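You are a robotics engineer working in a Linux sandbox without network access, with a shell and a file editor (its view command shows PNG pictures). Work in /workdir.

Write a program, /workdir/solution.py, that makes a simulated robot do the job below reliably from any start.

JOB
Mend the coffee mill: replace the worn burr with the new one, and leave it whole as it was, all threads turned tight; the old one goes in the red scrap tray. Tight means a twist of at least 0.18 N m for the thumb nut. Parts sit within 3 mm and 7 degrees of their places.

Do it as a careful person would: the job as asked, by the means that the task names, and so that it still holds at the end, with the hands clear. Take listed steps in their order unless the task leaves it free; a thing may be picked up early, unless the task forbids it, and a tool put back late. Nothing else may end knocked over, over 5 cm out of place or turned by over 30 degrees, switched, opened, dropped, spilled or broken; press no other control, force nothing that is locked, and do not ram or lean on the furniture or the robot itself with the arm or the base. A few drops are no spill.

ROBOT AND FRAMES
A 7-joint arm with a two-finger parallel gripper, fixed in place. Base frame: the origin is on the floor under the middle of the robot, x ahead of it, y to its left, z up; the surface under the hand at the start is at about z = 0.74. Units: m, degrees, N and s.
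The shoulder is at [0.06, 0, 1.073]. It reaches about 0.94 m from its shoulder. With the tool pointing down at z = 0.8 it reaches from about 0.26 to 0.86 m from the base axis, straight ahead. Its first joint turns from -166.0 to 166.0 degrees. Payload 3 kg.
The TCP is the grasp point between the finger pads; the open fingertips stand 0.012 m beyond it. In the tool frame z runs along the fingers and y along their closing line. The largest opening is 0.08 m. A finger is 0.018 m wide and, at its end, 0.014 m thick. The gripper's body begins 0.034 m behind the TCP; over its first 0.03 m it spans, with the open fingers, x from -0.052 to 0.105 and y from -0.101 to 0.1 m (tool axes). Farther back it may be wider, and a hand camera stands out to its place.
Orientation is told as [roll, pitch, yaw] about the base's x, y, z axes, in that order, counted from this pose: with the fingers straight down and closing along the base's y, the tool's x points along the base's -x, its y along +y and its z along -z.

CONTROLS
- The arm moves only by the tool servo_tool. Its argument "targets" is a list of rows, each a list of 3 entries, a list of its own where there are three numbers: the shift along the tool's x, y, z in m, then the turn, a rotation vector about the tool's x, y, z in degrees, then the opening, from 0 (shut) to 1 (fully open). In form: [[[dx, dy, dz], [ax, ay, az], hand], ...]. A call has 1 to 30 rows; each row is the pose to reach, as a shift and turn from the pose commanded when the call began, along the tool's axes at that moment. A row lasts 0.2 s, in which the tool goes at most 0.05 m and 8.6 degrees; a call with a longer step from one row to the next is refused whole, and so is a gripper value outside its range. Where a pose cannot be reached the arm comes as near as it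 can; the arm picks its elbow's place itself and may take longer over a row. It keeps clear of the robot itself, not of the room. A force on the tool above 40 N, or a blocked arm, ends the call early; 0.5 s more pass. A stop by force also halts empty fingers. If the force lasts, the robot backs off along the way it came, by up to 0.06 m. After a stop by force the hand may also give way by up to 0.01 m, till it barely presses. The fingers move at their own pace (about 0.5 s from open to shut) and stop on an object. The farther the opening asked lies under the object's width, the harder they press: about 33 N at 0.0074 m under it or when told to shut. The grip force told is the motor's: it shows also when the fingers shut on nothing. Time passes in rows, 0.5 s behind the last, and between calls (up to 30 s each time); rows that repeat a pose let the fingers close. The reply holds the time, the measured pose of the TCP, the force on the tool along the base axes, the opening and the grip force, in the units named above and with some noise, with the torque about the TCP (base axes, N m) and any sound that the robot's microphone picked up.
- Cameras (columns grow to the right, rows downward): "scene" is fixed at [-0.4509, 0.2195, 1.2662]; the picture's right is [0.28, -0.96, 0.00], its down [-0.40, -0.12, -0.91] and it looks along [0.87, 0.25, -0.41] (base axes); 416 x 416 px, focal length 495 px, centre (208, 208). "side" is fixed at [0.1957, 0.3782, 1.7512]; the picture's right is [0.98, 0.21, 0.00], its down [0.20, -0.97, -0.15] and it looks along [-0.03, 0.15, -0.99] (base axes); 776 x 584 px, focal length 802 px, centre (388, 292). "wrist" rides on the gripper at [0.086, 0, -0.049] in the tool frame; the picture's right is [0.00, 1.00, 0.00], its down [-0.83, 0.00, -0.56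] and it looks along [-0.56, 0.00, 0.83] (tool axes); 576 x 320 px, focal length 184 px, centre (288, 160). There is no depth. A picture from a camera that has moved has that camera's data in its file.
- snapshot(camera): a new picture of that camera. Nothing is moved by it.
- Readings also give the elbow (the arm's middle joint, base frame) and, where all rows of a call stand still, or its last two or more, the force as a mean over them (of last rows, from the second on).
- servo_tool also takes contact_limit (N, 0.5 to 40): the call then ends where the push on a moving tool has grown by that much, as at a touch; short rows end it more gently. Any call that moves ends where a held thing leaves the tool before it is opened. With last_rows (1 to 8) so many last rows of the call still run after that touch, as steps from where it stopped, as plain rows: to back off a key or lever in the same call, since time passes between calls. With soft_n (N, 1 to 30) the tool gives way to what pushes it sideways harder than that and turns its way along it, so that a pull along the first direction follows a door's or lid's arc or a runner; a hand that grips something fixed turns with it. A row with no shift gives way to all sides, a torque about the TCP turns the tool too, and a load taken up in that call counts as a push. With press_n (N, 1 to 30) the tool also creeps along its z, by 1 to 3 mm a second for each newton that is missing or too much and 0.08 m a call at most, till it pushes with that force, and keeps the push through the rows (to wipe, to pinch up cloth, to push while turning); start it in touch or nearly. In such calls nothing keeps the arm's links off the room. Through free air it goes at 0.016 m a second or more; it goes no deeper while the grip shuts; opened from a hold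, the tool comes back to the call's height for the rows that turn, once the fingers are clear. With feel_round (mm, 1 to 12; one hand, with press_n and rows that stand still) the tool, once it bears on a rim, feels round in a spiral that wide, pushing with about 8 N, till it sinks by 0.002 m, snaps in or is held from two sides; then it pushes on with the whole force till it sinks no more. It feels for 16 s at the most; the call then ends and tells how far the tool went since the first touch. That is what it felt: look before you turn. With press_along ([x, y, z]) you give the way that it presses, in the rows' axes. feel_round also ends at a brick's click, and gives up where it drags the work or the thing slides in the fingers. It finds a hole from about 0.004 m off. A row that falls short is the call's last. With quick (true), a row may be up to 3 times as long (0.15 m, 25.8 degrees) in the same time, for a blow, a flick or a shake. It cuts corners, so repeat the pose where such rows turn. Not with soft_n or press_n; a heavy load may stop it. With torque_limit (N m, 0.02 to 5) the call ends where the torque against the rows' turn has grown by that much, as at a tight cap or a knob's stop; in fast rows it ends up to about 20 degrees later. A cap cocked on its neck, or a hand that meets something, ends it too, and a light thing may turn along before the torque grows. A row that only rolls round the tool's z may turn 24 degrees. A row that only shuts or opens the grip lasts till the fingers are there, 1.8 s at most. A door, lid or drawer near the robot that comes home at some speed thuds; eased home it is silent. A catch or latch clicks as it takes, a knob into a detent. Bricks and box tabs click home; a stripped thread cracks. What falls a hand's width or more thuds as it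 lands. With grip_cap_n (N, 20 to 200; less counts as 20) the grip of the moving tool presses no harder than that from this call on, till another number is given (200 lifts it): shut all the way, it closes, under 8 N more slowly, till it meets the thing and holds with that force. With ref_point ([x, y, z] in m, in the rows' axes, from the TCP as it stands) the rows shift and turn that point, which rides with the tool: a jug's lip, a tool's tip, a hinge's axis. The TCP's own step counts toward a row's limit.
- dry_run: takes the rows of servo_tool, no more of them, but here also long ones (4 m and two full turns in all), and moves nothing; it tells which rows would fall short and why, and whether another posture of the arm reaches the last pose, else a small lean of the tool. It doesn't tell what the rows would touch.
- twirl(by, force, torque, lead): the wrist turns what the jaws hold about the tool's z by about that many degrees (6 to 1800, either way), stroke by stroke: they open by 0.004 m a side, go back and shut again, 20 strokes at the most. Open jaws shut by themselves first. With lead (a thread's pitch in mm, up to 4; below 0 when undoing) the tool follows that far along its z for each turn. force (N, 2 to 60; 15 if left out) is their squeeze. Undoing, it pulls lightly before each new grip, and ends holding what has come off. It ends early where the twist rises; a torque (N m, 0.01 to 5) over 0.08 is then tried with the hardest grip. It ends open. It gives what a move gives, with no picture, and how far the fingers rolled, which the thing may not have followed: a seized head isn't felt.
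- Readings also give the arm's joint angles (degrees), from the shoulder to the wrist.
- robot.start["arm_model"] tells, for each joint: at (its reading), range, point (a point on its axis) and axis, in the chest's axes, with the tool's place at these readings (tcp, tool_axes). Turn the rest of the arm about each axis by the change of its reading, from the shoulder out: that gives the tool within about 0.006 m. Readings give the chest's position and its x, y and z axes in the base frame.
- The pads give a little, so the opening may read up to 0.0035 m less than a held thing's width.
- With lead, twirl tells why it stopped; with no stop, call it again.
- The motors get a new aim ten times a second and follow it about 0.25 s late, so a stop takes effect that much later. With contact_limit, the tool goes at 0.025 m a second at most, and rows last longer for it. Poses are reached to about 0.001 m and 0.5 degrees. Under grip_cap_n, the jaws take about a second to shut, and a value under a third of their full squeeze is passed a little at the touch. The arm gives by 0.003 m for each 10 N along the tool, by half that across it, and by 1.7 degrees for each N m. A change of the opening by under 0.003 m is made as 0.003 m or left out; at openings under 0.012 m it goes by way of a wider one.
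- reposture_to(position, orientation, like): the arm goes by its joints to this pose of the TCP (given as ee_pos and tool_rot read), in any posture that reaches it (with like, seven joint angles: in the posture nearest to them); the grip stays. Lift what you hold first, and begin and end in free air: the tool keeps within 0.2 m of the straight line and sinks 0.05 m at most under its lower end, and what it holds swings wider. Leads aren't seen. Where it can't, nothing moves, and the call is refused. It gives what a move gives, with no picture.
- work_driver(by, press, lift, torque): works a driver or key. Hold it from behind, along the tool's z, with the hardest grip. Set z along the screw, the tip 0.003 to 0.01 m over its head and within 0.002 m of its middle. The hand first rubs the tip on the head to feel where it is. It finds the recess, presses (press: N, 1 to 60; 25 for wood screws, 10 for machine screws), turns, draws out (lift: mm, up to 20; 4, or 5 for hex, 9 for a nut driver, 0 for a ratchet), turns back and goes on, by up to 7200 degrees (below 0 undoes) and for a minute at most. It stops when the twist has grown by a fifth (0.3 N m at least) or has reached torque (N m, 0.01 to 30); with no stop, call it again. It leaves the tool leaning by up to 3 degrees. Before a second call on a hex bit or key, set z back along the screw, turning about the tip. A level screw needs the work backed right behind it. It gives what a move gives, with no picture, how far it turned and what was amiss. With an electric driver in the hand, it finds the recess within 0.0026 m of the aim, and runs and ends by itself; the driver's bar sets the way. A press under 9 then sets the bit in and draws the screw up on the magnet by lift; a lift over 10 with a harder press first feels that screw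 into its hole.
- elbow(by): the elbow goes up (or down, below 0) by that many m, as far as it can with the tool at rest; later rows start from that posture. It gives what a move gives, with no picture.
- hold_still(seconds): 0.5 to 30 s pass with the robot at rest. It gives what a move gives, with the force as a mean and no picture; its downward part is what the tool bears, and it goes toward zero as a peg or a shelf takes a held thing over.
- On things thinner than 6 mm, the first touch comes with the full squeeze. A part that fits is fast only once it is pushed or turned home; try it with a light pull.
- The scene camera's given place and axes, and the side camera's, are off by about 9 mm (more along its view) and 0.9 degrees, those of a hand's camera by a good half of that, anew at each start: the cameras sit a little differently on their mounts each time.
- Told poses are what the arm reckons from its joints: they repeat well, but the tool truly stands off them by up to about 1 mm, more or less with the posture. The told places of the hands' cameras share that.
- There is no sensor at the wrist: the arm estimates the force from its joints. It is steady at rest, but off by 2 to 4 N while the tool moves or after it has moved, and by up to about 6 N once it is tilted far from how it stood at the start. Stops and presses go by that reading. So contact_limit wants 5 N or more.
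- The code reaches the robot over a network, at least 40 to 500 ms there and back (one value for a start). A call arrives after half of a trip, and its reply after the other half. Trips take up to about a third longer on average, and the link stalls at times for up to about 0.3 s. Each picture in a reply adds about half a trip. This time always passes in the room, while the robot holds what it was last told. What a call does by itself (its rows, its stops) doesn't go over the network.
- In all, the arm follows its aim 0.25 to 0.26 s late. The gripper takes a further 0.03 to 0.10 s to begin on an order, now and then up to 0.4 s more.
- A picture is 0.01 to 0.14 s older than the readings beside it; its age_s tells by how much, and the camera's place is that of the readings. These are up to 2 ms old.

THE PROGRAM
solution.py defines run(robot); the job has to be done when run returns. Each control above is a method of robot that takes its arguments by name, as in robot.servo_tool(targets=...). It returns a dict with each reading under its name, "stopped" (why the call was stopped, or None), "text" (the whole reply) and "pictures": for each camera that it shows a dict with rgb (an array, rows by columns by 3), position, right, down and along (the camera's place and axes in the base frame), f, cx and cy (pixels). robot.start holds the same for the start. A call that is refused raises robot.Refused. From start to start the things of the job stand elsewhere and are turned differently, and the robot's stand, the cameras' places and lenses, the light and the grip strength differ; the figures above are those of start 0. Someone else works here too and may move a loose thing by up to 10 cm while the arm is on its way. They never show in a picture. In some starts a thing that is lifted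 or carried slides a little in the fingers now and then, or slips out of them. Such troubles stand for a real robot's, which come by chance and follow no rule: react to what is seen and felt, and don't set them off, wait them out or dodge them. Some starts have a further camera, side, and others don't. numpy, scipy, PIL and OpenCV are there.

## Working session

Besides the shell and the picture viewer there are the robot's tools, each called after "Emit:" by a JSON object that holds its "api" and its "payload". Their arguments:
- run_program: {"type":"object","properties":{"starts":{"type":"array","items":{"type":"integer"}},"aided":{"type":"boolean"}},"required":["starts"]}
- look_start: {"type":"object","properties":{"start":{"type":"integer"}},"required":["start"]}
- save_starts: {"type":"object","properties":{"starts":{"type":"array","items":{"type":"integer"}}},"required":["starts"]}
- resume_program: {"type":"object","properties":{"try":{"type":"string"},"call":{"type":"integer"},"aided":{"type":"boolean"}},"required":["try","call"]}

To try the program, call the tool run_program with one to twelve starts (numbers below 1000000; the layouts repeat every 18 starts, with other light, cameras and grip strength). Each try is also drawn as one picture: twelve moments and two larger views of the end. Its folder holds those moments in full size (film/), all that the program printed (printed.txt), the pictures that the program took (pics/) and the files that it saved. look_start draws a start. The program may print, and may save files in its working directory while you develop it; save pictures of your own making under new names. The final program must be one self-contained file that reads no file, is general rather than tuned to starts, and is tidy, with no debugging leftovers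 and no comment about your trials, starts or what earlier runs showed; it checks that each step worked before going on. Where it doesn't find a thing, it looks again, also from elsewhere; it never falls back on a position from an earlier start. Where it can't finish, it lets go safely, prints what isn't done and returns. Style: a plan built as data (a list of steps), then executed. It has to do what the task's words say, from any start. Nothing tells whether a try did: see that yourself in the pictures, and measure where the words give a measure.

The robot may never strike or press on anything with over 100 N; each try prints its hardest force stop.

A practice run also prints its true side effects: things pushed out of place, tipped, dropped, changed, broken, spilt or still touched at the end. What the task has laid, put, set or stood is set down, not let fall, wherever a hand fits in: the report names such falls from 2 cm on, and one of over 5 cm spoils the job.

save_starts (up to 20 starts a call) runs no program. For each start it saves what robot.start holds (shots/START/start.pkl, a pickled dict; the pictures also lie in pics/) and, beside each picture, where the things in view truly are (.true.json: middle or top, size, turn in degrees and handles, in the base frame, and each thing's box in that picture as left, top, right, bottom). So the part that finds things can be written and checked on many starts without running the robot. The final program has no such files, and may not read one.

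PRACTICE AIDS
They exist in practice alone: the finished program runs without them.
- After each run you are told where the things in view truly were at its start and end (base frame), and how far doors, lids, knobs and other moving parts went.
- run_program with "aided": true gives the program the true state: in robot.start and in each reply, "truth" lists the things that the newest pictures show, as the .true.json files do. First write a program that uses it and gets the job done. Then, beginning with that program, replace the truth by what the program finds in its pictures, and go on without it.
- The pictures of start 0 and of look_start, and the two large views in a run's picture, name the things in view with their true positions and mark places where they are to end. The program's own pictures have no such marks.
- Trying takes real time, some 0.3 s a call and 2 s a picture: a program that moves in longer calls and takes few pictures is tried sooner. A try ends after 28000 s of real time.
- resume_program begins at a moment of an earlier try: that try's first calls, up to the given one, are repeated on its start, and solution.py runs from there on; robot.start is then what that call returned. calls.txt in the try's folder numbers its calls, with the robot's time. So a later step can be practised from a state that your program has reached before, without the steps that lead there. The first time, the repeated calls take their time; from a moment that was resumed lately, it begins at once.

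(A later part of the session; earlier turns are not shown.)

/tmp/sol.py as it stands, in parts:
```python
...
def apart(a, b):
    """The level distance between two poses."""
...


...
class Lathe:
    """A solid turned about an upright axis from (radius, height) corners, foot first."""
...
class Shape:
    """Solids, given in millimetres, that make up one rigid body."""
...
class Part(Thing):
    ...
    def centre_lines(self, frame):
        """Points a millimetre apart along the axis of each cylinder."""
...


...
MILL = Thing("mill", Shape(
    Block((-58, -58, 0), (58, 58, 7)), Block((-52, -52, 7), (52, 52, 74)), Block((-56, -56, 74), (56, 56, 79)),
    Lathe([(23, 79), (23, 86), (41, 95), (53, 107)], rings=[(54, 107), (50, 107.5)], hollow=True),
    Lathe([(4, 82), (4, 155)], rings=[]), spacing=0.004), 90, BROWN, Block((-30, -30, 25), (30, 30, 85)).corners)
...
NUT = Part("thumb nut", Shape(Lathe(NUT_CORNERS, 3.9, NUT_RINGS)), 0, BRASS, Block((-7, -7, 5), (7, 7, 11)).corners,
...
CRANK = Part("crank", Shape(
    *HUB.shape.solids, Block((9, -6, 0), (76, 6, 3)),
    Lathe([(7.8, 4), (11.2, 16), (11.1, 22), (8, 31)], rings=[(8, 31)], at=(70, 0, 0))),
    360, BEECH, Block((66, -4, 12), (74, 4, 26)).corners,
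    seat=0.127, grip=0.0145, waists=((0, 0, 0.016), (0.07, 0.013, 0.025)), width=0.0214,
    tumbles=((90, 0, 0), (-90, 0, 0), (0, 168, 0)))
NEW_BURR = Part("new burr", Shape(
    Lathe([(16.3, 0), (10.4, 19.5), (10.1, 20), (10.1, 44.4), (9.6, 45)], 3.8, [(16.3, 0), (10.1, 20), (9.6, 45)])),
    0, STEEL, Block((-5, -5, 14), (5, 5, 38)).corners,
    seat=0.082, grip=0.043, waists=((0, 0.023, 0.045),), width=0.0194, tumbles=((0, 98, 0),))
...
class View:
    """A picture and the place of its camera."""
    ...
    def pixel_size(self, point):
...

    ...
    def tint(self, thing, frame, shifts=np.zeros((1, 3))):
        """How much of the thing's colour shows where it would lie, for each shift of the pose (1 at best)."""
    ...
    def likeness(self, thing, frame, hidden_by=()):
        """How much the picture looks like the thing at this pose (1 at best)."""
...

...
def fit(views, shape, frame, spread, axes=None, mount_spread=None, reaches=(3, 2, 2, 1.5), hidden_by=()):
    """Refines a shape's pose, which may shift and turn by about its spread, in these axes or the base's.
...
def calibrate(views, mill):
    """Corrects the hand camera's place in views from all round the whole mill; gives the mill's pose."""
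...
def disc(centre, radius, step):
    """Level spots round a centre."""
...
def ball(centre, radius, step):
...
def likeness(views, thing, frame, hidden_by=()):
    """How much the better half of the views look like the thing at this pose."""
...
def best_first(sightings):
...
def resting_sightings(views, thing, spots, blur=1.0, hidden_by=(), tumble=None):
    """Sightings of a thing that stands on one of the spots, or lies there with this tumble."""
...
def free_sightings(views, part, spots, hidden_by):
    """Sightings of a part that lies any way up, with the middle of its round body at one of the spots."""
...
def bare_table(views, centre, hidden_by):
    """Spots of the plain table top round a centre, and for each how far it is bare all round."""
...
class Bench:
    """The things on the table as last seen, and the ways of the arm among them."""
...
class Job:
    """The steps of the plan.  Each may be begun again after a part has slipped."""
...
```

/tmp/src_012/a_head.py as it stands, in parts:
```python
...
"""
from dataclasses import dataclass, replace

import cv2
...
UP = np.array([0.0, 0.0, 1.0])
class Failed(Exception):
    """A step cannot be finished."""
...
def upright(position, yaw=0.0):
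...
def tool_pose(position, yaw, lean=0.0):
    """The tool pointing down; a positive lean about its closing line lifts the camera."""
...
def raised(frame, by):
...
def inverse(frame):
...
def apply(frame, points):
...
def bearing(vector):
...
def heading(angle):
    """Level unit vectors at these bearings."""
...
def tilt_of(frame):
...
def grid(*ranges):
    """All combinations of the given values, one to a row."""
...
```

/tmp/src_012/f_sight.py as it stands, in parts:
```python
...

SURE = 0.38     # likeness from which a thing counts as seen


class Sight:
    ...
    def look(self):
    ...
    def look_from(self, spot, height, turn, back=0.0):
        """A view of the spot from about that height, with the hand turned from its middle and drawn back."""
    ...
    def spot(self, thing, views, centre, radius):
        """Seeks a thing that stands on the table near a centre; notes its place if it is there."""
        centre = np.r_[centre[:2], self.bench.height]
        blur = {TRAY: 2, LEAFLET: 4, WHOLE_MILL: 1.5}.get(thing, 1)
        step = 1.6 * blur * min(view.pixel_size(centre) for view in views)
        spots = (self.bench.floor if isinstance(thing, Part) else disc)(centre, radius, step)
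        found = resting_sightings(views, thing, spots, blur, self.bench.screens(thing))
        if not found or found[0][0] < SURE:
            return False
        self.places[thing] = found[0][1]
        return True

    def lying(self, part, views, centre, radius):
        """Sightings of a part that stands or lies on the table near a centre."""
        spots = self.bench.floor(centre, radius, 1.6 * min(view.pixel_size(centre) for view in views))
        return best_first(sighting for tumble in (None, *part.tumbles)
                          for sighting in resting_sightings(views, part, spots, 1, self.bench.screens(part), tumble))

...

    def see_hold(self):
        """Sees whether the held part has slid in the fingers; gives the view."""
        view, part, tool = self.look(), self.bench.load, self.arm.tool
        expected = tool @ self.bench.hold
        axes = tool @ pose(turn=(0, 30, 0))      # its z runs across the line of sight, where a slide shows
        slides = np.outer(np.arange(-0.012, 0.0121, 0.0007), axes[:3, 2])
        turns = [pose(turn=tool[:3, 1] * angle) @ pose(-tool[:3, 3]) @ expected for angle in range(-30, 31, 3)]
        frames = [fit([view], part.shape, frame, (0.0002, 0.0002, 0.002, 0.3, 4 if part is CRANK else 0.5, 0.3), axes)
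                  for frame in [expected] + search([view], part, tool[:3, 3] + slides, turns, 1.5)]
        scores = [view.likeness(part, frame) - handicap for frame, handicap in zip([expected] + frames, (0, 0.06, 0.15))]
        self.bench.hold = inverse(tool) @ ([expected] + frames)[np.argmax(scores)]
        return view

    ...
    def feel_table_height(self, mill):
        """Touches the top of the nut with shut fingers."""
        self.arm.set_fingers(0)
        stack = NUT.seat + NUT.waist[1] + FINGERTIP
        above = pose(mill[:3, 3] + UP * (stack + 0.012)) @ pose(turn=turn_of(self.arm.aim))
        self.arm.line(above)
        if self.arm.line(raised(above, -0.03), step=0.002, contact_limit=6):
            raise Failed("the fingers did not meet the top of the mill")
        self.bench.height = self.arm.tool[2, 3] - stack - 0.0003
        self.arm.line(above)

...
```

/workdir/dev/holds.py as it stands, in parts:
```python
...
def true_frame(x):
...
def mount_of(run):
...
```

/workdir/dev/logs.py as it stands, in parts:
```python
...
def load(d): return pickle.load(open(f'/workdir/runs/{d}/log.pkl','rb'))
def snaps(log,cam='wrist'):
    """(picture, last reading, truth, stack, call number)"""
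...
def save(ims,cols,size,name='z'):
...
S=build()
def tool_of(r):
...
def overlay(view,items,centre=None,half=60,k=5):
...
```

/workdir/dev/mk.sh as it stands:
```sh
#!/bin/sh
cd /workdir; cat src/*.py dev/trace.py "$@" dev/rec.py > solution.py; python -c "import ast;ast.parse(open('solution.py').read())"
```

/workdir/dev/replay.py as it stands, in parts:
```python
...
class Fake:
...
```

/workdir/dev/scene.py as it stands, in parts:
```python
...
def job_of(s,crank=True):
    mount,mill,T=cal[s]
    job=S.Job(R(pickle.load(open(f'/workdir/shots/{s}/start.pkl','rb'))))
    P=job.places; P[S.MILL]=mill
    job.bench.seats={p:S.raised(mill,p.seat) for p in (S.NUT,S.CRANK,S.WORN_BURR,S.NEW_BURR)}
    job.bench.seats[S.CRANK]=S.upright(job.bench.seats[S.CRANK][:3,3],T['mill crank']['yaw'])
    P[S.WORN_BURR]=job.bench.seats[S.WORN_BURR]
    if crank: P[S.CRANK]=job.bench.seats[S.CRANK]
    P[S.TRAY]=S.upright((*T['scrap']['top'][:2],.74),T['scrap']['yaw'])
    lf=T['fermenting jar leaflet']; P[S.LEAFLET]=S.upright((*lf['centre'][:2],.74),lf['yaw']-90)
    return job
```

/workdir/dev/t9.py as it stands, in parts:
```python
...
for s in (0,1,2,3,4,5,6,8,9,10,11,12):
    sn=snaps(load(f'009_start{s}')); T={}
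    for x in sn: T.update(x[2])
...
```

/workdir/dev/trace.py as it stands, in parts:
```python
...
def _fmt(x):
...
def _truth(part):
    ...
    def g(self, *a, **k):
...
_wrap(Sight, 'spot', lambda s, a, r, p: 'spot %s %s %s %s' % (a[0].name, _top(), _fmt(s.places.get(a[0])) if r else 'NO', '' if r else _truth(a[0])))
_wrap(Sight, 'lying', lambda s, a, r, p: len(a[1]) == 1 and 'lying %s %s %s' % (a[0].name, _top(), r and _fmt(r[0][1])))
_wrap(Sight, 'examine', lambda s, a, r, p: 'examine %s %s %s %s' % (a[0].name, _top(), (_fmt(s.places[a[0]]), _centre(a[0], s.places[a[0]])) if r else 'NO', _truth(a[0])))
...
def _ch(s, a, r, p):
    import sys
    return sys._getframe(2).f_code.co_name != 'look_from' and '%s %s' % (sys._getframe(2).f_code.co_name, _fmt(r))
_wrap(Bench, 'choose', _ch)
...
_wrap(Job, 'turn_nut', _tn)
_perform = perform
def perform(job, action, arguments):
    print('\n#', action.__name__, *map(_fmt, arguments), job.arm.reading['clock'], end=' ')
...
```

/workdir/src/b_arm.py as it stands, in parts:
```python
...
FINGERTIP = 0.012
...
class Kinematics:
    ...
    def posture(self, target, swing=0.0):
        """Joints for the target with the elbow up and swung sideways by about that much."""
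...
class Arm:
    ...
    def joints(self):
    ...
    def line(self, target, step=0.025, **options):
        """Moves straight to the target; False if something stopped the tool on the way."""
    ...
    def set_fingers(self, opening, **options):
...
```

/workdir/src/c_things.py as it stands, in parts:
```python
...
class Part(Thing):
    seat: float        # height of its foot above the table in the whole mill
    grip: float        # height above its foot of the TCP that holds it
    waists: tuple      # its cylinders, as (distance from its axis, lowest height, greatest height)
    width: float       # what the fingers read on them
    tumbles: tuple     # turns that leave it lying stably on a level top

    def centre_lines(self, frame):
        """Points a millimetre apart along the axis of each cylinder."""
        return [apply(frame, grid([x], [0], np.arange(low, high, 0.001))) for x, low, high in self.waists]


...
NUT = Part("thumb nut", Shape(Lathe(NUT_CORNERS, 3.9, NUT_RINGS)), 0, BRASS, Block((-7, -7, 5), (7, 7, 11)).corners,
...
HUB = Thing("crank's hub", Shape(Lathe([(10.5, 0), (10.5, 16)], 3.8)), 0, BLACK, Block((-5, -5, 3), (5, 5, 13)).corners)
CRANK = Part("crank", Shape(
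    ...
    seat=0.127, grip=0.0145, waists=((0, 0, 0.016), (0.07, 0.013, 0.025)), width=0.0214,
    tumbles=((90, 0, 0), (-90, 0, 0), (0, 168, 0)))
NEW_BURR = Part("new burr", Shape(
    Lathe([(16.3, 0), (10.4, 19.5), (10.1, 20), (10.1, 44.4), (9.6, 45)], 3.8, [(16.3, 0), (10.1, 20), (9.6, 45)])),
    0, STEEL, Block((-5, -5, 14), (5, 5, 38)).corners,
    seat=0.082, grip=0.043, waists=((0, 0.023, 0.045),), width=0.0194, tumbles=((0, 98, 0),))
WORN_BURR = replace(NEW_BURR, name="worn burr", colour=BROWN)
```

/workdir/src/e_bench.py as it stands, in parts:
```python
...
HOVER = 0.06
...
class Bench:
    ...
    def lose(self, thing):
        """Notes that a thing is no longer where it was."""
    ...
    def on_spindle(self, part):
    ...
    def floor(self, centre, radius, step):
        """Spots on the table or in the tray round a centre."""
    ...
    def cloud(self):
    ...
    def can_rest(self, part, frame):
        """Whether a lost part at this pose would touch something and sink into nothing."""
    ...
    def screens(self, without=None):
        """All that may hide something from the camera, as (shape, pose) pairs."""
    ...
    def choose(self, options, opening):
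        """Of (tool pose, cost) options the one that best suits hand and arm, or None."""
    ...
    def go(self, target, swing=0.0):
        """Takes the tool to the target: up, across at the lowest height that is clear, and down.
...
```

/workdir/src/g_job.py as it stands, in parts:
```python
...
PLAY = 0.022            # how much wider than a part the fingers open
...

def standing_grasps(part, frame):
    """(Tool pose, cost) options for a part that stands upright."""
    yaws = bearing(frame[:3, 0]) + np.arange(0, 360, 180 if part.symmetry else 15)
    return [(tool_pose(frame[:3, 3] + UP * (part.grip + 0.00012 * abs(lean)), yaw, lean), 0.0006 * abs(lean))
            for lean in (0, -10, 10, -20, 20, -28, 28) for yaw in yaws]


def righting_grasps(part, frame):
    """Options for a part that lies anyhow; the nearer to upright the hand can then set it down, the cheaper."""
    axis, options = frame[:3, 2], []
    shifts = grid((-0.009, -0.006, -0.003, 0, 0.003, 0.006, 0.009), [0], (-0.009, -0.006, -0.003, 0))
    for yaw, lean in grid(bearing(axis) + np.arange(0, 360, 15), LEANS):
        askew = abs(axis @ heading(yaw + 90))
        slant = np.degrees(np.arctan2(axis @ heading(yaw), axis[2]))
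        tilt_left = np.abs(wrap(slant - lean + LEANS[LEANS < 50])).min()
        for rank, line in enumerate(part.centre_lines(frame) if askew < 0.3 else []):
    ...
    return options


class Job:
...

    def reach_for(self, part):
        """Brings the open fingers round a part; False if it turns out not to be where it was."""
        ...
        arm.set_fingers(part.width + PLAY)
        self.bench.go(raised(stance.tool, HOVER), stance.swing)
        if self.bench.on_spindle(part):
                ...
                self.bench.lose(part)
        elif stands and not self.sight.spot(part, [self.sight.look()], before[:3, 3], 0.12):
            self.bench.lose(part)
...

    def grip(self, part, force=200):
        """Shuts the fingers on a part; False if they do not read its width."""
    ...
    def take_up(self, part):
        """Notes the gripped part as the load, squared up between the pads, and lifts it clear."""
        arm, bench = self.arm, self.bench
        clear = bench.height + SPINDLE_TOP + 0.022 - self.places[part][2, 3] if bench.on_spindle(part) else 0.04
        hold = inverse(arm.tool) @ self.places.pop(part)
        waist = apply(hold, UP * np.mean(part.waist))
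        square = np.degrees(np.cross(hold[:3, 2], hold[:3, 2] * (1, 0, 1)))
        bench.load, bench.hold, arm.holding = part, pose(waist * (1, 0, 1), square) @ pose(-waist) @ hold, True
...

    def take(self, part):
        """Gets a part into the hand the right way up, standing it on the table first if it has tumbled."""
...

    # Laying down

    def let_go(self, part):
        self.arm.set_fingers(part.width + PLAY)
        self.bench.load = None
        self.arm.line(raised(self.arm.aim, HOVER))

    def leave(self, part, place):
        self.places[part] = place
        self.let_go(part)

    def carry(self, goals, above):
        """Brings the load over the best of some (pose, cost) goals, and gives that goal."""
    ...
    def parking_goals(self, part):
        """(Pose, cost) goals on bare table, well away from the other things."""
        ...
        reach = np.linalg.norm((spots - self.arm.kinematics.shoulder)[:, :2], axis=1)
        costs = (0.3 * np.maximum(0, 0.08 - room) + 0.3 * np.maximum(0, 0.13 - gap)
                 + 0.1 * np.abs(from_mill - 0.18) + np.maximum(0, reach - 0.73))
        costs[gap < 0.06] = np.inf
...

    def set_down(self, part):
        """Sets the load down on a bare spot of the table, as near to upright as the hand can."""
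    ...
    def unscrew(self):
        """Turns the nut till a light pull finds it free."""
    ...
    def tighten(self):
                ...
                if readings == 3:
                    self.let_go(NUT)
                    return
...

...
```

```bash
cd /workdir; python - <<'EOF'
def sub(fn, a, b, n=1):
    s=open(fn).read(); assert s.count(a)>=1, (fn,a); assert n==0 or s.count(a)==n, (fn,a,s.count(a)); open(fn,'w').write(s.replace(a,b))
def between(fn,a,b,new):
    s=open(fn).read(); i=s.index(a); j=s.index(b,i); open(fn,'w').write(s[:i]+new+s[j:])
between('src/f_sight.py','    def lying(self','    def see_hold(self','''    def look_round(self, spot, height):
        """Views of a spot from up to three sides, as far as the arm gets there."""
        views = []
        for turn in sorted((-110, 0, 110), reverse=bool(self.arm.joints[6] < self.arm.kinematics.roll_middle)):
            with suppress(Failed):
                views.append(self.look_from(spot, height, turn))
        return views

    def lying(self, part, views, centre, radius):
        """Sightings of a part that stands or lies on the table near a centre."""
        bench = self.bench
        spots = bench.floor(centre, radius, 1.6 * min(view.pixel_size(centre) for view in views))
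        return best_first((score, frame) for tumble in (None, *part.tumbles)
                          for score, frame in resting_sightings(views, part, spots, 1, bench.screens(), tumble)
                          if bench.can_rest(part, frame))

    def examine(self, part, centre, radius):
        """Looks closely for a lost part that lies any way up; notes its place if it is there."""
        bench = self.bench
        views = self.look_round(centre, centre[2] - bench.height + 0.1)
        if len(views) < 2:
            return False
        found = self.lying(part, views, centre, radius + 0.03)
        if not found or found[0][0] < BEYOND_DOUBT + 0.1:
            spots = ball(centre, radius, 0.0025)
            free = free_sightings(views, part, spots[spots[:, 2] > bench.height + 0.005], bench.screens())
            found = best_first(found + [(score - 0.03, frame) for score, frame in free if bench.can_rest(part, frame)])
        if not found or found[0][0] < BEYOND_DOUBT:
            return False
        frame = found[0][1]
        self.places[part] = upright(frame[:3, 3], bearing(frame[:3, 0])) if tilt_of(frame) < 8 else frame
        return True

    def scan(self, thing, spot):
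        """Looks for a lost thing on the table round a spot; notes its place if it is there."""
        views = self.look_round(spot, 0.22)
        if not views or not isinstance(thing, Part):
            return bool(views) and self.spot(thing, views, spot, 0.2)
        examined = [-UP]
        for score, frame in self.lying(thing, views, spot, 0.2)[:4]:
            middle = thing.centre_lines(frame)[0].mean(0)
            if score > SURE and np.linalg.norm(np.array(examined) - middle, axis=1).min() > 0.02:
                examined.append(middle)
                if self.examine(thing, middle, 0.025):
                    return True
        return False

    def hunt(self, thing):
        """Looks for a thing where it last was, in the hopper, and from one place after another round the mill."""
        bench, mill = self.bench, self.places[MILL][:3, 3]
        bench.lose(thing)
        last = np.r_[bench.lost.get(thing, mill)[:2], bench.height]
        spots = [last]
        for distance, count in ((0.15, 5), (0.33, 9)):
            ring = mill + distance * heading(bearing(last - mill) + np.arange(1, count + 1) * 360 / count)
            spots += [spot for spot in ring if np.linalg.norm(bench.bare - spot, axis=1).min() < 0.08]
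        looks = [partial(self.scan, thing, spot) for spot in spots]
        if isinstance(thing, Part):
            looks.insert(int(np.linalg.norm(last - mill) > 0.06), partial(self.examine, thing, mill + 0.11 * UP, 0.06))
        if not any(look() for look in looks):
            raise Failed(f"the {thing.name} is nowhere to be seen")

''')
sub('src/f_sight.py','''SURE = 0.38     # likeness from which a thing counts as seen
''','''SURE = 0.38             # likeness from which a thing counts as seen where it is expected
BEYOND_DOUBT = 0.5      # and from which a lost part counts as found
''')
sub('src/f_sight.py','NUT.waist[1] + FINGERTIP','NUT.shape.cloud[:, 2].max() + FINGERTIP')
sub('src/a_head.py','from dataclasses import dataclass, replace\n','from contextlib import suppress\nfrom dataclasses import dataclass, replace\nfrom functools import partial\n')

between('src/g_job.py','def standing_grasps','def righting_grasps','''def standing_grasps(part, frame):
    """(Tool pose, cost) options for a part that stands upright."""
    options = []
    for turn, lean in grid(range(0, 360, 15), (0, -10, 10, -20, 20, -28, 28)):
        off_line = abs(np.sin(np.radians(turn))) * bool(part.symmetry)
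        if off_line < 0.6:
            tool = tool_pose(frame[:3, 3] + UP * (part.grip + 0.00012 * abs(lean)), bearing(frame[:3, 0]) + turn, lean)
            options.append((tool, 0.0006 * abs(lean) + 0.03 * off_line))
    return options


''')
between('src/g_job.py','    def reach_for(self','        self.bench.go(raised(stance.tool, HOVER)','''    def plan_grasp(self, part):
        """A stance at a part, the opening for it, and whether that hold also serves to put the part on."""
        bench, frame, opening = self.bench, self.places[part], part.width + PLAY
        options = standing_grasps(part, frame) if tilt_of(frame) < 1 else []
        if part.symmetry:
            to_seat = bench.seats[part] @ inverse(frame)
            options = [(tool, cost + there.cost) for tool, cost in options
                       if (there := bench.choose([(to_seat @ tool, 0)], opening))]
        if stance := bench.choose(options, opening):
            return stance, opening, True
        options = righting_grasps(part, frame)
        for opening in (opening, opening - 0.6 * PLAY):
            if stance := bench.choose(options, opening):
                return stance, opening, False
        raise Failed(f"the hand cannot get at the {part.name}")

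    def reach_for(self, part, stance):
        """Brings the open fingers round a part; False if it turns out not to be where it was."""
        arm, before = self.arm, self.places[part]
''')
sub('src/g_job.py','elif stands and not self.sight.spot','elif tilt_of(before) < 1 and not self.sight.spot')
sub('src/g_job.py','''        waist = apply(hold, UP * np.mean(part.waist))
''','''        waist = min((line.mean(0) for line in part.centre_lines(hold)), key=np.linalg.norm)
''')
between('src/g_job.py','    def take(self','    # Laying down','''    def pick_up(self, part):
        """Makes one attempt at a part; an awkward hold only serves to stand it on the bare table."""
        stance, opening, serves = self.plan_grasp(part)
        self.arm.set_fingers(opening)
        if not self.reach_for(part, stance):
            return
        if not self.grip(part):
            self.let_go(opening)
            self.bench.lose(part)
            return
        self.take_up(part)
        if not serves:
            self.set_down(part)

    def take(self, part):
        """Gets a part into the hand the right way up."""
        for _ in range(14):
            if self.bench.load is part:
                return
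            if part not in self.places:
                self.sight.hunt(part)
            elif part is NUT and self.bench.on_spindle(part):
                self.unscrew()
            else:
                self.pick_up(part)
        raise Failed(f"the {part.name} could not be taken")

''')
sub('src/g_job.py','''    def let_go(self, part):
        self.arm.set_fingers(part.width + PLAY)
''','''    def let_go(self, opening):
        self.arm.set_fingers(opening)
''')
sub('src/g_job.py','''        self.places[part] = place
        self.let_go(part)''','''        self.places[part] = place
        self.let_go(part.width + PLAY)''')
sub('src/g_job.py','self.let_go(NUT)','self.let_go(NUT.width + PLAY)')
sub('src/g_job.py','''        costs = (0.3 * np.maximum(0, 0.08 - room) + 0.3 * np.maximum(0, 0.13 - gap)
                 + 0.1 * np.abs(from_mill - 0.18) + np.maximum(0, reach - 0.73))''','''        costs = (0.3 * np.maximum(0, 0.1 - room) + 0.2 * np.maximum(0, 0.12 - gap)
                 + 0.1 * np.abs(from_mill - 0.18) + np.maximum(0, reach - 0.73))''')
EOF
grep -n "waist\b" src/*.py; grep -n "def go" -A28 src/e_bench.py
cat > dev/t24.py <<'EOF'
"""Re-scores every examine of the logs"""
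from holds import *
import time
for run in sys.argv[1:]:
    from replay import replay
    log=load(run); sn=snaps(log); 
    mount,mill=mount_of(run)
    groups=[]; 
    for x in sn:
        if 'examine' in x[3]:
            if groups and len(groups[-1])<3 and x[4]-groups[-1][-1][4]<6: groups[-1].append(x)
            else: groups.append([x])
    print(run,[(g[0][4],len(g)) for g in groups])
EOF
for s in 0 1 2 10 14 15; do echo "== $s"; grep -E "DROP|examine|Stopped|^#" runs/012_start$s/printed.txt | cut -c1-200 | head -30; done
```

```text
src/g_job.py:104:        waist = min((line.mean(0) for line in part.centre_lines(hold)), key=np.linalg.norm)
src/g_job.py:106:        bench.load, bench.hold, arm.holding = part, pose(waist * (1, 0, 1), square) @ pose(-waist) @ hold, True
112:    def go(self, target, swing=0.0):
113-        """Takes the tool to the target: up, across at the lowest height that is clear, and down.
114-
115-        A load is kept low by going aslant.
116-        """
117-        arm, here, final = self.arm, self.arm.tool, self.kinematics.posture(target, swing)
118-        if final is None:
119-            raise Failed("the arm does not reach there")
120-        if apart(here, target) < 0.015 and np.abs(final - arm.joints).max() < 15:
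121-            arm.line(target)
122-            return
123-        most_room, way, heights = 0.003, None, (here[2, 3], target[2, 3])
124-        for level in np.arange(min(heights) if self.load else max(heights), self.height + 0.5, 0.02):
125-            stops = [at_height(end, max(end[2, 3], level)) for end in (here, target)] + [target]
126-            postures = [self.kinematics.solve(stops[0], arm.joints), self.kinematics.posture(stops[1], swing), final]
127-            room = -np.inf if any(joints is None for joints in postures) else self.path_clearance(*postures[:2])
128-            if room > most_room:
129-                most_room, way = room, zip(stops, postures)
130-            if room > 0.018:
131-                break
132-        if not way:
133-            raise Failed("there is no clear way for the arm")
134-        for stop, joints in way:
135-            if np.abs(joints - arm.joints).max() > 1 and not arm.swing(stop, joints):
136-                raise Failed("the arm met something on its way")
== 0
# survey 0.0   spot mill [(0.53, 0), (0.27, 0), (0.24, 0)] (0.2094 0.6074 0.7400 t0 y45) 
  examine new burr [(0.22, 29), (0.21, 98), (0.2, 0)] NO TRUE c[0.363, 0.62, 0.762] t0 y-120.0
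  examine new burr [(0.26, 98), (0.23, 98), (0.23, 98)] NO TRUE c[0.363, 0.62, 0.762] t0 y-120.0
  examine new burr [(0.26, 98), (0.24, 98), (0.2, 98)] NO TRUE c[0.363, 0.62, 0.762] t0 y-120.0
  examine new burr [(0.49, 0), (0.44, 1), (0.28, 17)] ('(0.3625 0.6203 0.7393 t0 y0)', array([0.3625, 0.6203, 0.7618])) TRUE c[0.363, 0.62, 0.762] t0 y-120.0
# take thumb nut 243.1 -0.5 0.1 0.9 1.4 2.4 2.8 3.7 4.3 5.0 6.5 6.3 
# park thumb nut 393.1   carry stance 0.012 sw0 lean-1 [0.035 0.632 0.755]
  DROP ('thumb nut', False) share 0.05 from mill 0.048 TRUE c[-0.666, 0.671, 0.013] t90 y36.0
  examine thumb nut [(0.13, 90), (0.13, 0), (0.12, 90)] NO TRUE c[-0.549, 0.754, 0.013] t90 y-145.0
  examine thumb nut [(0.28, 90), (0.22, 90), (0.21, 90)] NO TRUE c[-0.549, 0.754, 0.013] t90 y-145.0
  examine thumb nut [(0.23, 90), (0.2, 90), (0.18, 90)] NO TRUE c[-0.549, 0.754, 0.013] t90 y-145.0
  examine thumb nut [] NO TRUE c[-0.549, 0.754, 0.013] t90 y-145.0
  examine thumb nut [(0.28, 90), (0.28, 90), (0.2, 90)] NO TRUE c[-0.549, 0.754, 0.013] t90 y-145.0
  examine thumb nut [] NO TRUE c[-0.549, 0.754, 0.013] t90 y-145.0
  examine thumb nut [(0.37, 90), (0.35, 90), (0.35, 80)] NO TRUE c[-0.549, 0.754, 0.013] t90 y-145.0
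  examine thumb nut [(0.38, 75), (0.38, 78), (0.32, 90)] ('(0.5659 0.1899 0.7452 t75 y109)', array([0.5635, 0.1967, 0.7472])) TRUE c[-0.549, 0.754, 0.013] t90 y-145.0
  examine thumb nut [(0.4, 90), (0.37, 71), (0.35, 90)] ('(0.5638 0.2517 0.7519 t90 y80)', array([0.5624, 0.2444, 0.7519])) TRUE c[-0.549, 0.754, 0.013] t90 y-145.0
  examine thumb nut [(0.37, 90), (0.37, 79), (0.34, 90)] NO TRUE c[-0.549, 0.754, 0.013] t90 y-145.0
  examine thumb nut [(0.39, 77), (0.39, 90), (0.36, 90)] ('(0.5268 0.2137 0.7454 t77 y16)', array([0.5339, 0.2153, 0.7471])) TRUE c[-0.549, 0.754, 0.013] t90 y-145.0
  examine thumb nut [(0.42, 90), (0.39, 90), (0.36, 90)] ('(0.5747 0.2485 0.7519 t90 y-118)', array([0.5713, 0.2418, 0.7519])) TRUE c[-0.549, 0.754, 0.013] t90 y-145.0
  examine thumb nut [(0.38, 78), (0.37, 90), (0.34, 90)] ('(0.5725 0.1926 0.7458 t78 y125)', array([0.5689, 0.199 , 0.7474])) TRUE c[-0.549, 0.754, 0.013] t90 y-145.0
  examine thumb nut [(0.37, 90), (0.33, 90), (0.33, 180)] NO TRUE c[-0.549, 0.754, 0.013] t90 y-145.0
  examine thumb nut [(0.4, 77), (0.32, 90), (0.32, 90)] ('(0.5278 0.2096 0.7457 t77 y15)', array([0.5348, 0.2118, 0.7473])) TRUE c[-0.549, 0.754, 0.013] t90 y-145.0
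Stopped, as the thumb nut could not be taken. Not done: lay the thumb nut aside; lay the crank aside; stand the worn burr in the scrap tray; put the new burr on; put the crank on; put the thumb nut on
# withdraw 1151.8 real 2133 s, cpu 532 s
== 1
# survey 0.0   spot mill [(0.62, 0), (0.3, 0), (0.25, 0)] (0.5197 0.5673 0.7400 t0 y45) 
# take thumb nut 39.5 0.4 1.1 1.8 2.5 3.2 3.9 4.3 5.3 6.1 6.6 7.3 
# park thumb nut 175.2   carry stance 0.013 sw0 lean-0 [0.348 0.531 0.755]
  DROP ('thumb nut', False) share 0.22 from mill 0.096 TRUE c[0.092, 0.13, 0.059] t90 y-33.0
  examine thumb nut [(0.24, 90), (0.17, 0), (0.16, 0)] NO TRUE c[0.092, 0.13, 0.059] t90 y-33.0
  examine thumb nut [(0.22, 90), (0.18, 90), (0.18, 45)] NO TRUE c[0.092, 0.13, 0.059] t90 y-33.0
  examine thumb nut [(0.26, 90), (0.22, 90), (0.15, 0)] NO TRUE c[0.092, 0.13, 0.059] t90 y-33.0
Stopped, as the arm finds no place to look from. Not done: lay the thumb nut aside; lay the crank aside; stand the worn burr in the scrap tray; put the new burr on; put the crank on; put the thumb nut
# withdraw 355.6 real 809 s, cpu 129 s
== 2
# survey 0.0   spot mill [(0.7, 0), (0.35, 0), (0.27, 0)] (0.3770 0.5040 0.7400 t0 y45) 
# take thumb nut 40.9 -0.2 0.5 1.1 1.9 2.8 3.4 3.9 4.6 5.3 6.1 6.6 
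# park thumb nut 181.2   carry stance 0.000 sw0 lean0 [0.238 0.602 0.755]
  DROP ('thumb nut', False) share 0.92 from mill 0.180 TRUE c[0.252, 0.596, 0.747] t0 y-101.0
  examine thumb nut [(0.8, 0), (0.63, 180), (0.28, 90)] ('(0.2522 0.5951 0.7398 t0 y0)', array([0.2522, 0.5951, 0.7473])) TRUE c[0.252, 0.596, 0.747] t0 y-101.0
  examine thumb nut [(0.79, 0), (0.64, 180), (0.36, 90)] ('(0.2391 0.6014 0.7398 t0 y0)', array([0.2391, 0.6014, 0.7473])) TRUE c[0.239, 0.602, 0.747] t0 y4.0
# park crank 265.5   reach_for stance 0.005 sw0 lean-0 [0.382 0.494 0.881]
# scrap worn burr 305.9   reach_for stance 0.020 sw0 lean-0 [0.382 0.494 0.865]
  DROP ('worn burr', False) share 0.23 from mill 0.080 TRUE c[0.386, 0.471, 0.859] t39 y-16.0
  examine worn burr [(0.26, 72), (0.17, 0), (0.12, 150)] NO TRUE c[0.386, 0.471, 0.859] t39 y-16.0
  examine worn burr [(0.49, 39), (0.29, 12), (0.22, 94)] ('(0.3855 0.4554 0.8411 t39 y85)', array([0.3865, 0.4696, 0.8585])) TRUE c[0.386, 0.471, 0.859] t39 y-16.0
# put_on new burr 492.2   reach_for stance 0.000 sw0 lean-0 [0.542 0.479 0.783]
  DROP ('new burr', True) share 0.58 from mill 0.027 TRUE c[0.719, 0.537, 0.753] t99 y70.0
  examine new burr [(0.69, 165), (0.57, 172), (0.55, 135)] ('(0.3817 0.4926 0.8268 t165 y-149)', array([0.3847, 0.4976, 0.8051])) TRUE c[0.719, 0.537, 0.753] t99 y70.0
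Stopped, as the hand cannot get at the new burr. Not done: put the new burr on; put the crank on; put the thumb nut on; check the scrap tray.
# withdraw 528.8 real 1653 s, cpu 746 s
== 10
# survey 0.0   spot mill [(0.52, 0), (0.29, 0), (0.23, 0)] (0.6377 0.4320 0.7400 t0 y2) 
# take thumb nut 39.9 -0.2 0.2 1.1 1.7 2.4 3.1 4.3 4.5 5.5 6.3 6.8 
# park thumb nut 182.8   carry stance 0.006 sw0 lean-0 [0.459 0.37  0.754]
  DROP ('thumb nut', False) share 0.86 from mill 0.180 TRUE c[0.478, 0.387, 0.747] t0 y71.0
  examine thumb nut [(0.75, 0), (0.59, 180), (0.37, 90)] ('(0.4771 0.3875 0.7396 t0 y0)', array([0.4771, 0.3875, 0.7471])) TRUE c[0.478, 0.387, 0.747] t0 y71.0
# park crank 264.4   reach_for stance 0.006 sw0 lean-0 [0.629 0.43  0.881]
  DROP ('crank', False) share 0.10 from mill 0.058 TRUE c[0.721, 0.086, 0.754] t90 y146.0
  examine crank [(0.35, 90), (0.33, 90), (0.23, 90)] NO TRUE c[0.721, 0.086, 0.754] t90 y146.0
  examine crank [(0.18, 90), (0.17, 90), (0.17, 90)] NO TRUE c[0.721, 0.086, 0.754] t90 y146.0
  examine crank [(0.46, 90), (0.44, 90), (0.36, 90)] ('(0.6672 0.4869 0.7508 t90 y-180)', array([0.632 , 0.4711, 0.7508])) TRUE c[0.721, 0.086, 0.754] t90 y146.0
Stopped, as the hand cannot get at the crank. Not done: lay the crank aside; stand the worn burr in the scrap tray; put the new burr on; put the crank on; put the thumb nut on; check the scrap tray.
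# withdraw 532.2 real 1199 s, cpu 306 s
== 14
# survey 0.0   spot mill [(0.68, 0), (0.34, 0), (0.28, 0)] (0.4565 0.5683 0.7400 t0 y45) 
# take thumb nut 40.1 -0.7 0.0 0.9 1.6 2.3 3.0 3.6 4.3 4.9 5.7 6.5 
# park thumb nut 173.6   carry stance 0.000 sw0 lean-0 [0.309 0.674 0.755]
# park crank 189.9   reach_for stance 0.005 sw0 lean-0 [0.453 0.566 0.881]
  DROP ('crank', False) share 0.20 from mill 0.076 TRUE c[0.562, 0.354, 0.751] t90 y-151.0
  examine crank [(0.47, 90), (0.43, 90), (0.42, 90)] ('(0.4421 0.4920 0.7511 t90 y135)', array([0.4279, 0.5279, 0.7511])) TRUE c[0.562, 0.354, 0.751] t90 y-151.0
Stopped, as the hand cannot get at the crank. Not done: lay the crank aside; stand the worn burr in the scrap tray; put the new burr on; put the crank on; put the thumb nut on; check the scrap tray.
# withdraw 251.5 real 661 s, cpu 126 s
== 15
# survey 0.0   spot mill [(0.68, 0), (0.33, 0), (0.31, 0)] (0.4183 0.6023 0.7400 t0 y45) 
# take thumb nut 39.3 0.4 0.4 1.2 2.0 2.7 3.4 4.1 4.8 5.5 6.1 6.8 
# park thumb nut 171.5   carry stance 0.000 sw0 lean0 [0.265 0.696 0.754]
  DROP ('thumb nut', False) share 0.97 from mill 0.179 TRUE c[0.134, 0.377, 0.007] t0 y-78.0
  examine thumb nut [(0.22, 90), (0.15, 90), (0.14, 90)] NO TRUE c[0.134, 0.377, 0.007] t0 y-78.0
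  examine thumb nut [(0.42, 98), (0.4, 90), (0.34, 90)] ('(0.3934 0.5597 0.7686 t98 y53)', array([0.3889, 0.5538, 0.7675])) TRUE c[0.134, 0.377, 0.007] t0 y-78.0
Stopped, as the hand cannot get at the thumb nut. Not done: lay the thumb nut aside; lay the crank aside; stand the worn burr in the scrap tray; put the new burr on; put the crank on; put the thumb nu
# withdraw 237.9 real 646 s, cpu 137 s
```

```bash
cd /workdir/dev; cat > t24.py <<'EOF'
from holds import *
from replay import Fake, Done
def calib(run):
    fn=f'/workdir/dev/mount_{run}.pkl'
    if not os.path.exists(fn):
        job=S.Job(Fake(load(run))); sn=[x for x in snaps(load(run)) if 'survey' in x[3] and 'find_mill' not in x[3]][:6]
        V=[S.View(p,tool=tool_of(r),opening=r['grip_width']) for p,r,*_ in sn]; T=sn[0][2]
        fr=S.upright((*T['thumb nut']['centre'][:2],.74),T['worn burr']['yaw'])
        mill=S.calibrate(V,fr); pickle.dump((S.inverse(V[-1].told)@V[-1].frame,mill),open(fn,'wb'))
    return pickle.load(open(fn,'rb'))
if __name__=='__main__':
    ims=[]
    for run in sys.argv[1:]:
        mount,mill=calib(run); sn=[x for x in snaps(load(run)) if 'survey' in x[3]]
        sn=sn[:4]+(sn[-3:] if len(sn)>9 else [])
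        for p,r,T,st,i in sn:
            v=S.View(p,mount,tool_of(r),r['grip_width']); 
            if 'new burr' not in T: continue
            f=true_frame(T['new burr']); f[2,3]=.74
            f=S.fit([v],S.NEW_BURR.shape,f,(.001,.001,0,0,0,0))
            ims.append((f'{run[9:]} {i} {v.likeness(S.NEW_BURR,f):.2f} t{v.tint(S.NEW_BURR,f)[0]:.2f}',overlay(v,[],S.apply(f,(0,0,.02)),32,4)))
    save(ims,7,(220,220))
EOF
python t24.py 012_start0 012_start1 012_start2 012_start5 012_start10 012_start14 012_start15
```

```text
(no output)
```

View /workdir/dev/z.png

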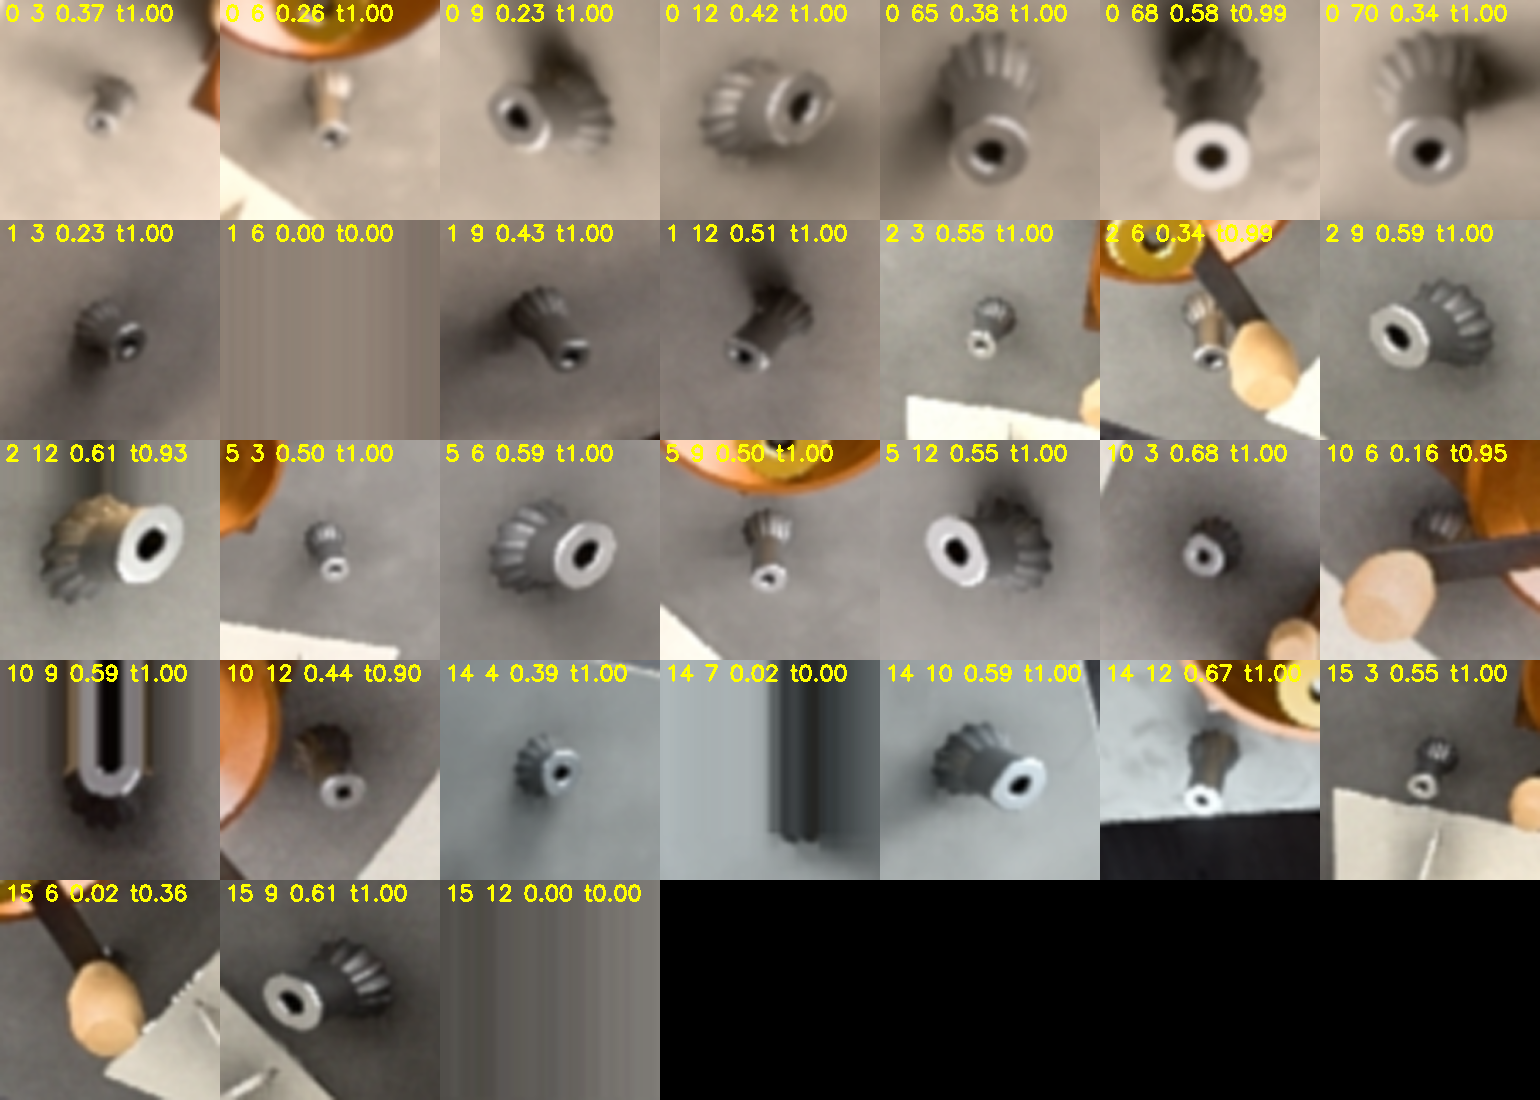

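```bash
cd /workdir/dev; cat > t25.py <<'EOF'
from t24 import *
import time
cal=pickle.load(open('cal.pkl','rb'))
data=[]
for s in (0,1,4,6,8,9,11):
    sn=snaps(load(f'009_start{s}')); mount,mill,T=cal[s]; data.append((f'9_{s}',sn[:4],mount,mill,T))
for s in (0,1,2,10,14):
    run=f'012_start{s}'; mount,mill=calib(run); sn=[x for x in snaps(load(run)) if 'survey' in x[3]][:4]; T={}
    for x in sn: T.update(x[2])
    data.append((f'12_{s}',sn,mount,mill,T))
C=[(16.3, 0), (10.4, 19.5), (10.1, 20), (10.1, 44.4), (9.6, 45)]
var={'now':(C,[(16.3, 0), (10.1, 20), (9.6, 45)],.03),'noring':(C,[(16.3, 0), (9.6, 45)],.03),'noring.02':(C,[(16.3, 0), (9.6, 45)],.02),'bore2.02':(C,[(16.3, 0), (9.6, 45),(3.8,45)],.02)}
for name in sys.argv[1:]:
    c,rings,floor=var[name]; thing=S.replace(S.NEW_BURR,shape=S.Shape(S.Lathe(c,3.8,rings))); out=[]
    for nm,sn,mount,mill,T in data:
        V=[S.View(p,mount,tool_of(r),r['grip_width']) for p,r,*_ in sn]
        for v in V: v.grain*=((v.energy+.03**2)/(v.energy+floor**2))[...,None]
        hid=[(S.MILL.shape,mill),(S.CRANK.shape,S.upright(mill[:3,3]+(0,0,.127),T['mill crank']['yaw']))]
        f=S.resting_sightings(V,thing,S.disc(mill[:3,3],.33,.003),1,hid); true=np.array(T['new burr']['centre'])
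        d=[np.linalg.norm(x[:2,3]-true[:2]) for a,x in f]
        out.append('%.2f/%.2f'%(max([a for (a,x),e in zip(f,d) if e<.004],default=0),max([a for (a,x),e in zip(f,d) if e>.03],default=0)))
    print(name.ljust(10),*out,flush=True)
EOF
(OMP_NUM_THREADS=1 python t25.py now noring > /tmp/a.txt & OMP_NUM_THREADS=1 python t25.py noring.02 bore2.02 > /tmp/b.txt; wait); cat /tmp/a.txt /tmp/b.txt
```

```text
now        0.44/0.23 0.48/0.23 0.57/0.26 0.55/0.30 0.50/0.26 0.48/0.26 0.56/0.20 0.38/0.21 0.46/0.27 0.59/0.27 0.62/0.20 0.60/0.17
noring     0.49/0.25 0.56/0.26 0.62/0.25 0.62/0.30 0.55/0.31 0.54/0.25 0.58/0.22 0.41/0.21 0.51/0.31 0.64/0.32 0.69/0.22 0.67/0.19
noring.02  0.53/0.28 0.58/0.29 0.63/0.27 0.64/0.31 0.57/0.30 0.57/0.26 0.61/0.24 0.44/0.24 0.55/0.35 0.67/0.34 0.70/0.24 0.69/0.23
bore2.02   0.52/0.27 0.57/0.26 0.65/0.27 0.64/0.30 0.55/0.27 0.57/0.24 0.59/0.17 0.43/0.23 0.54/0.32 0.69/0.24 0.70/0.26 0.70/0.19
```

```bash
cd /workdir; cat > /tmp/ed.py <<'EOF'
def sub(fn, a, b, n=1):
    s=open(fn).read(); assert s.count(a)>=1, (fn,a); assert n==0 or s.count(a)==n, (fn,a,s.count(a)); open(fn,'w').write(s.replace(a,b))
def between(fn,a,b,new):
    s=open(fn).read(); i=s.index(a); j=s.index(b,i); open(fn,'w').write(s[:i]+new+s[j:])
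EOF
python - <<'EOF'
import sys; sys.path.insert(0,'/tmp')
from ed import *
sub('src/c_things.py','[(16.3, 0), (10.1, 20), (9.6, 45)])),','[(16.3, 0), (9.6, 45)])),')
sub('src/c_things.py','''    tumbles: tuple     # turns that leave it lying stably on a level top
''','''    tumbles: tuple     # turns that leave it lying stably on a level top
    proof: float       # likeness from which it counts as found where nothing leads one to expect it
''')
sub('src/c_things.py','''           seat=0.143, grip=0.0145, waists=((0, 0.004, 0.015),), width=0.0248, tumbles=((0, 90, 0), (0, 180, 0)))''','''           seat=0.143, grip=0.0145, waists=((0, 0.004, 0.015),), width=0.0248,
           tumbles=((0, 90, 0), (0, 180, 0)), proof=0.48)''')
sub('src/c_things.py','(0, 168, 0)))','(0, 168, 0)), proof=0.5)')
sub('src/c_things.py','tumbles=((0, 98, 0),))','tumbles=((0, 98, 0),), proof=0.39)')
sub('src/f_sight.py','''SURE = 0.38             # likeness from which a thing counts as seen where it is expected
BEYOND_DOUBT = 0.5      # and from which a lost part counts as found
''','''SURE = 0.38     # likeness from which a thing counts as seen where it is expected
''')
sub('src/f_sight.py','BEYOND_DOUBT + 0.1','part.proof + 0.1')
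sub('src/f_sight.py','BEYOND_DOUBT','part.proof')
sub('src/f_sight.py','if score > SURE and','if score > thing.proof - 0.1 and')
sub('src/f_sight.py','if not found or found[0][0] < SURE:\n            return False\n        self.places[thing] = found[0][1]','if not found or found[0][0] < SURE:\n            return False\n        self.places[thing] = found[0][1]')
sub('src/g_job.py','SPINDLE_TOP + 0.022 -','SPINDLE_TOP + 0.02 -')
sub('dev/trace.py',"lambda s, a, r, p: len(a[1]) == 1 and 'lying","lambda s, a, r, p: a[3] > 0.1 and 'lying")
sub('dev/trace.py',"return sys._getframe(2).f_code.co_name != 'look_from' and '%s %s' % (sys._getframe(2).f_code.co_name, _fmt(r))","return sys._getframe(2).f_code.co_name != 'look_from' and len(a[0]) != 1 and '%s %s' % (sys._getframe(2).f_code.co_name, _fmt(r))")
sub('dev/trace.py',"_perform = perform\n","""_lose = Bench.lose
def _l(self, thing):
    if thing is self.load and not self.arm.holding: print('  SLIP %s at %.3f from mill, z %.3f clock %s %s' % (thing.name, apart(self.arm.tool, self.places[MILL]), self.arm.tool[2, 3] - self.height, self.arm.reading['clock'], _truth(thing)))
    _lose(self, thing)
Bench.lose = _l
_perform = perform
""")
EOF
cat > dev/t26.py <<'EOF'
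# paths of loads
from scene import *
for s in cal:
    job=job_of(s); b=job.bench; arm=job.arm; mill=b.places[S.MILL]
    sn=snaps(load(f'009_start{s}')); V=[S.View(p,cal[s][0],tool_of(r)) for p,r,*_ in sn]
    b.places[S.NEW_BURR]=S.upright((*cal[s][2]['new burr']['centre'][:2],.74))
    b.bare,b.room=S.bare_table(V,mill[:3,3],b.screens())
    moves=[]
    def setpose(t,q):
        moves.append('%.2f/%.2f'%(S.apart(t,mill),t[2,3]-.74))
        arm.reading=dict(arm.reading,ee_pos=t[:3,3],tool_rot=S.Rotation.from_matrix((t@S.FINGERS_DOWN)[:3,:3]).as_euler('xyz',degrees=True),grip_width=.022); arm.reading['joint angles']=q; arm.aim=t; return True
    arm.swing=setpose; b.places[S.NUT]=b.seats[S.NUT]; out=[]
    for part in (S.NUT,S.CRANK):
        st,_,_=job.plan_grasp(part); b.load=part; b.hold=S.inverse(st.tool)@b.places.pop(part)
        t=S.raised(st.tool,.175-part.seat); setpose(t,b.kinematics.posture(t,st.swing)); moves.clear()
        g=job.carry(job.parking_goals(part),.04); b.places[part]=g; b.load=None
        i=np.linalg.norm(b.bare-g[:3,3],axis=1).argmin()
        out+=[part.name[-5:],np.round(S.apply(S.inverse(mill),g[:3,3])[:2],2),'room %.2f'%b.room[i],list(moves)]
    for part in (S.CRANK,):
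        st,_,ok=job.plan_grasp(part); b.load=part; b.hold=S.inverse(st.tool)@b.places.pop(part)
        t=S.raised(st.tool,.04); setpose(t,b.kinematics.posture(t,st.swing)); moves.clear()
        job.carry([(b.seats[part],0)],.05); out+=['back',ok,list(moves)]
    print(s,*out,flush=True)
EOF
cd dev; time python t26.py
```

```text
0 b nut [-0.11  0.14] room 0.05 ['0.17/0.17', '0.17/0.05'] crank [-0.19 -0.11] room 0.05 ['0.22/0.15', '0.22/0.05'] back True ['0.22/0.15', '0.00/0.19']
1 b nut [-0.12  0.12] room 0.07 ['0.17/0.17', '0.17/0.05'] crank [-0.13  0.27] room 0.06 ['0.30/0.17', '0.30/0.05'] back True ['0.30/0.22', '0.00/0.22', '0.00/0.19']
2 b nut [-0.07  0.16] room 0.10 ['0.18/0.17', '0.18/0.05'] crank [0.06 0.17] room 0.10 ['0.18/0.15', '0.18/0.05'] back True ['0.18/0.15', '0.00/0.19']
3 b nut [0.16 0.07] room 0.10 ['0.18/0.17', '0.18/0.05'] crank [0.2  0.02] room 0.12 ['0.20/0.17', '0.20/0.05'] back True ['0.20/0.15', '0.00/0.19']
4 b nut [0.07 0.16] room 0.10 ['0.18/0.17', '0.18/0.05'] crank [-0.04  0.21] room 0.10 ['0.21/0.17', '0.21/0.05'] back True ['0.21/0.22', '0.00/0.22', '0.00/0.19']
5 b nut [0.16 0.07] room 0.10 ['0.18/0.17', '0.18/0.05'] crank [-0.2  0. ] room 0.04 ['0.20/0.17', '0.20/0.05'] back True ['0.20/0.15', '0.00/0.19']
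6 b nut [0.01 0.18] room 0.10 ['0.18/0.17', '0.18/0.05'] crank [ 0.09 -0.15] room 0.09 ['0.18/0.17', '0.18/0.05'] back True ['0.18/0.22', '0.00/0.22', '0.00/0.19']
8 b nut [-0.07  0.16] room 0.10 ['0.18/0.17', '0.18/0.05'] crank [0.07 0.16] room 0.10 ['0.18/0.15', '0.18/0.05'] back True ['0.18/0.22', '0.00/0.22', '0.00/0.19']
9 b nut [-0.07  0.16] room 0.10 ['0.18/0.17', '0.18/0.05'] crank [-0.11 -0.14] room 0.07 ['0.18/0.17', '0.18/0.05'] back True ['0.18/0.17', '0.00/0.19']
10 b nut [-0.15 -0.09] room 0.09 ['0.18/0.19', '0.18/0.05'] crank [-0.21 -0.02] room 0.03 ['0.21/0.17', '0.21/0.05'] back True ['0.21/0.15', '0.00/0.19']
11 b nut [-0.19  0.02] room 0.05 ['0.19/0.17', '0.19/0.05'] crank [-0.19 -0.14] room 0.05 ['0.24/0.17', '0.24/0.05'] back True ['0.24/0.15', '0.00/0.19']
12 b nut [-0.08  0.16] room 0.10 ['0.18/0.17', '0.18/0.05'] crank [0.08 0.16] room 0.10 ['0.18/0.17', '0.18/0.05'] back True ['0.18/0.22', '0.00/0.22', '0.00/0.19']
real	4m45.769s
user	4m36.830s
sys	0m0.505s
```

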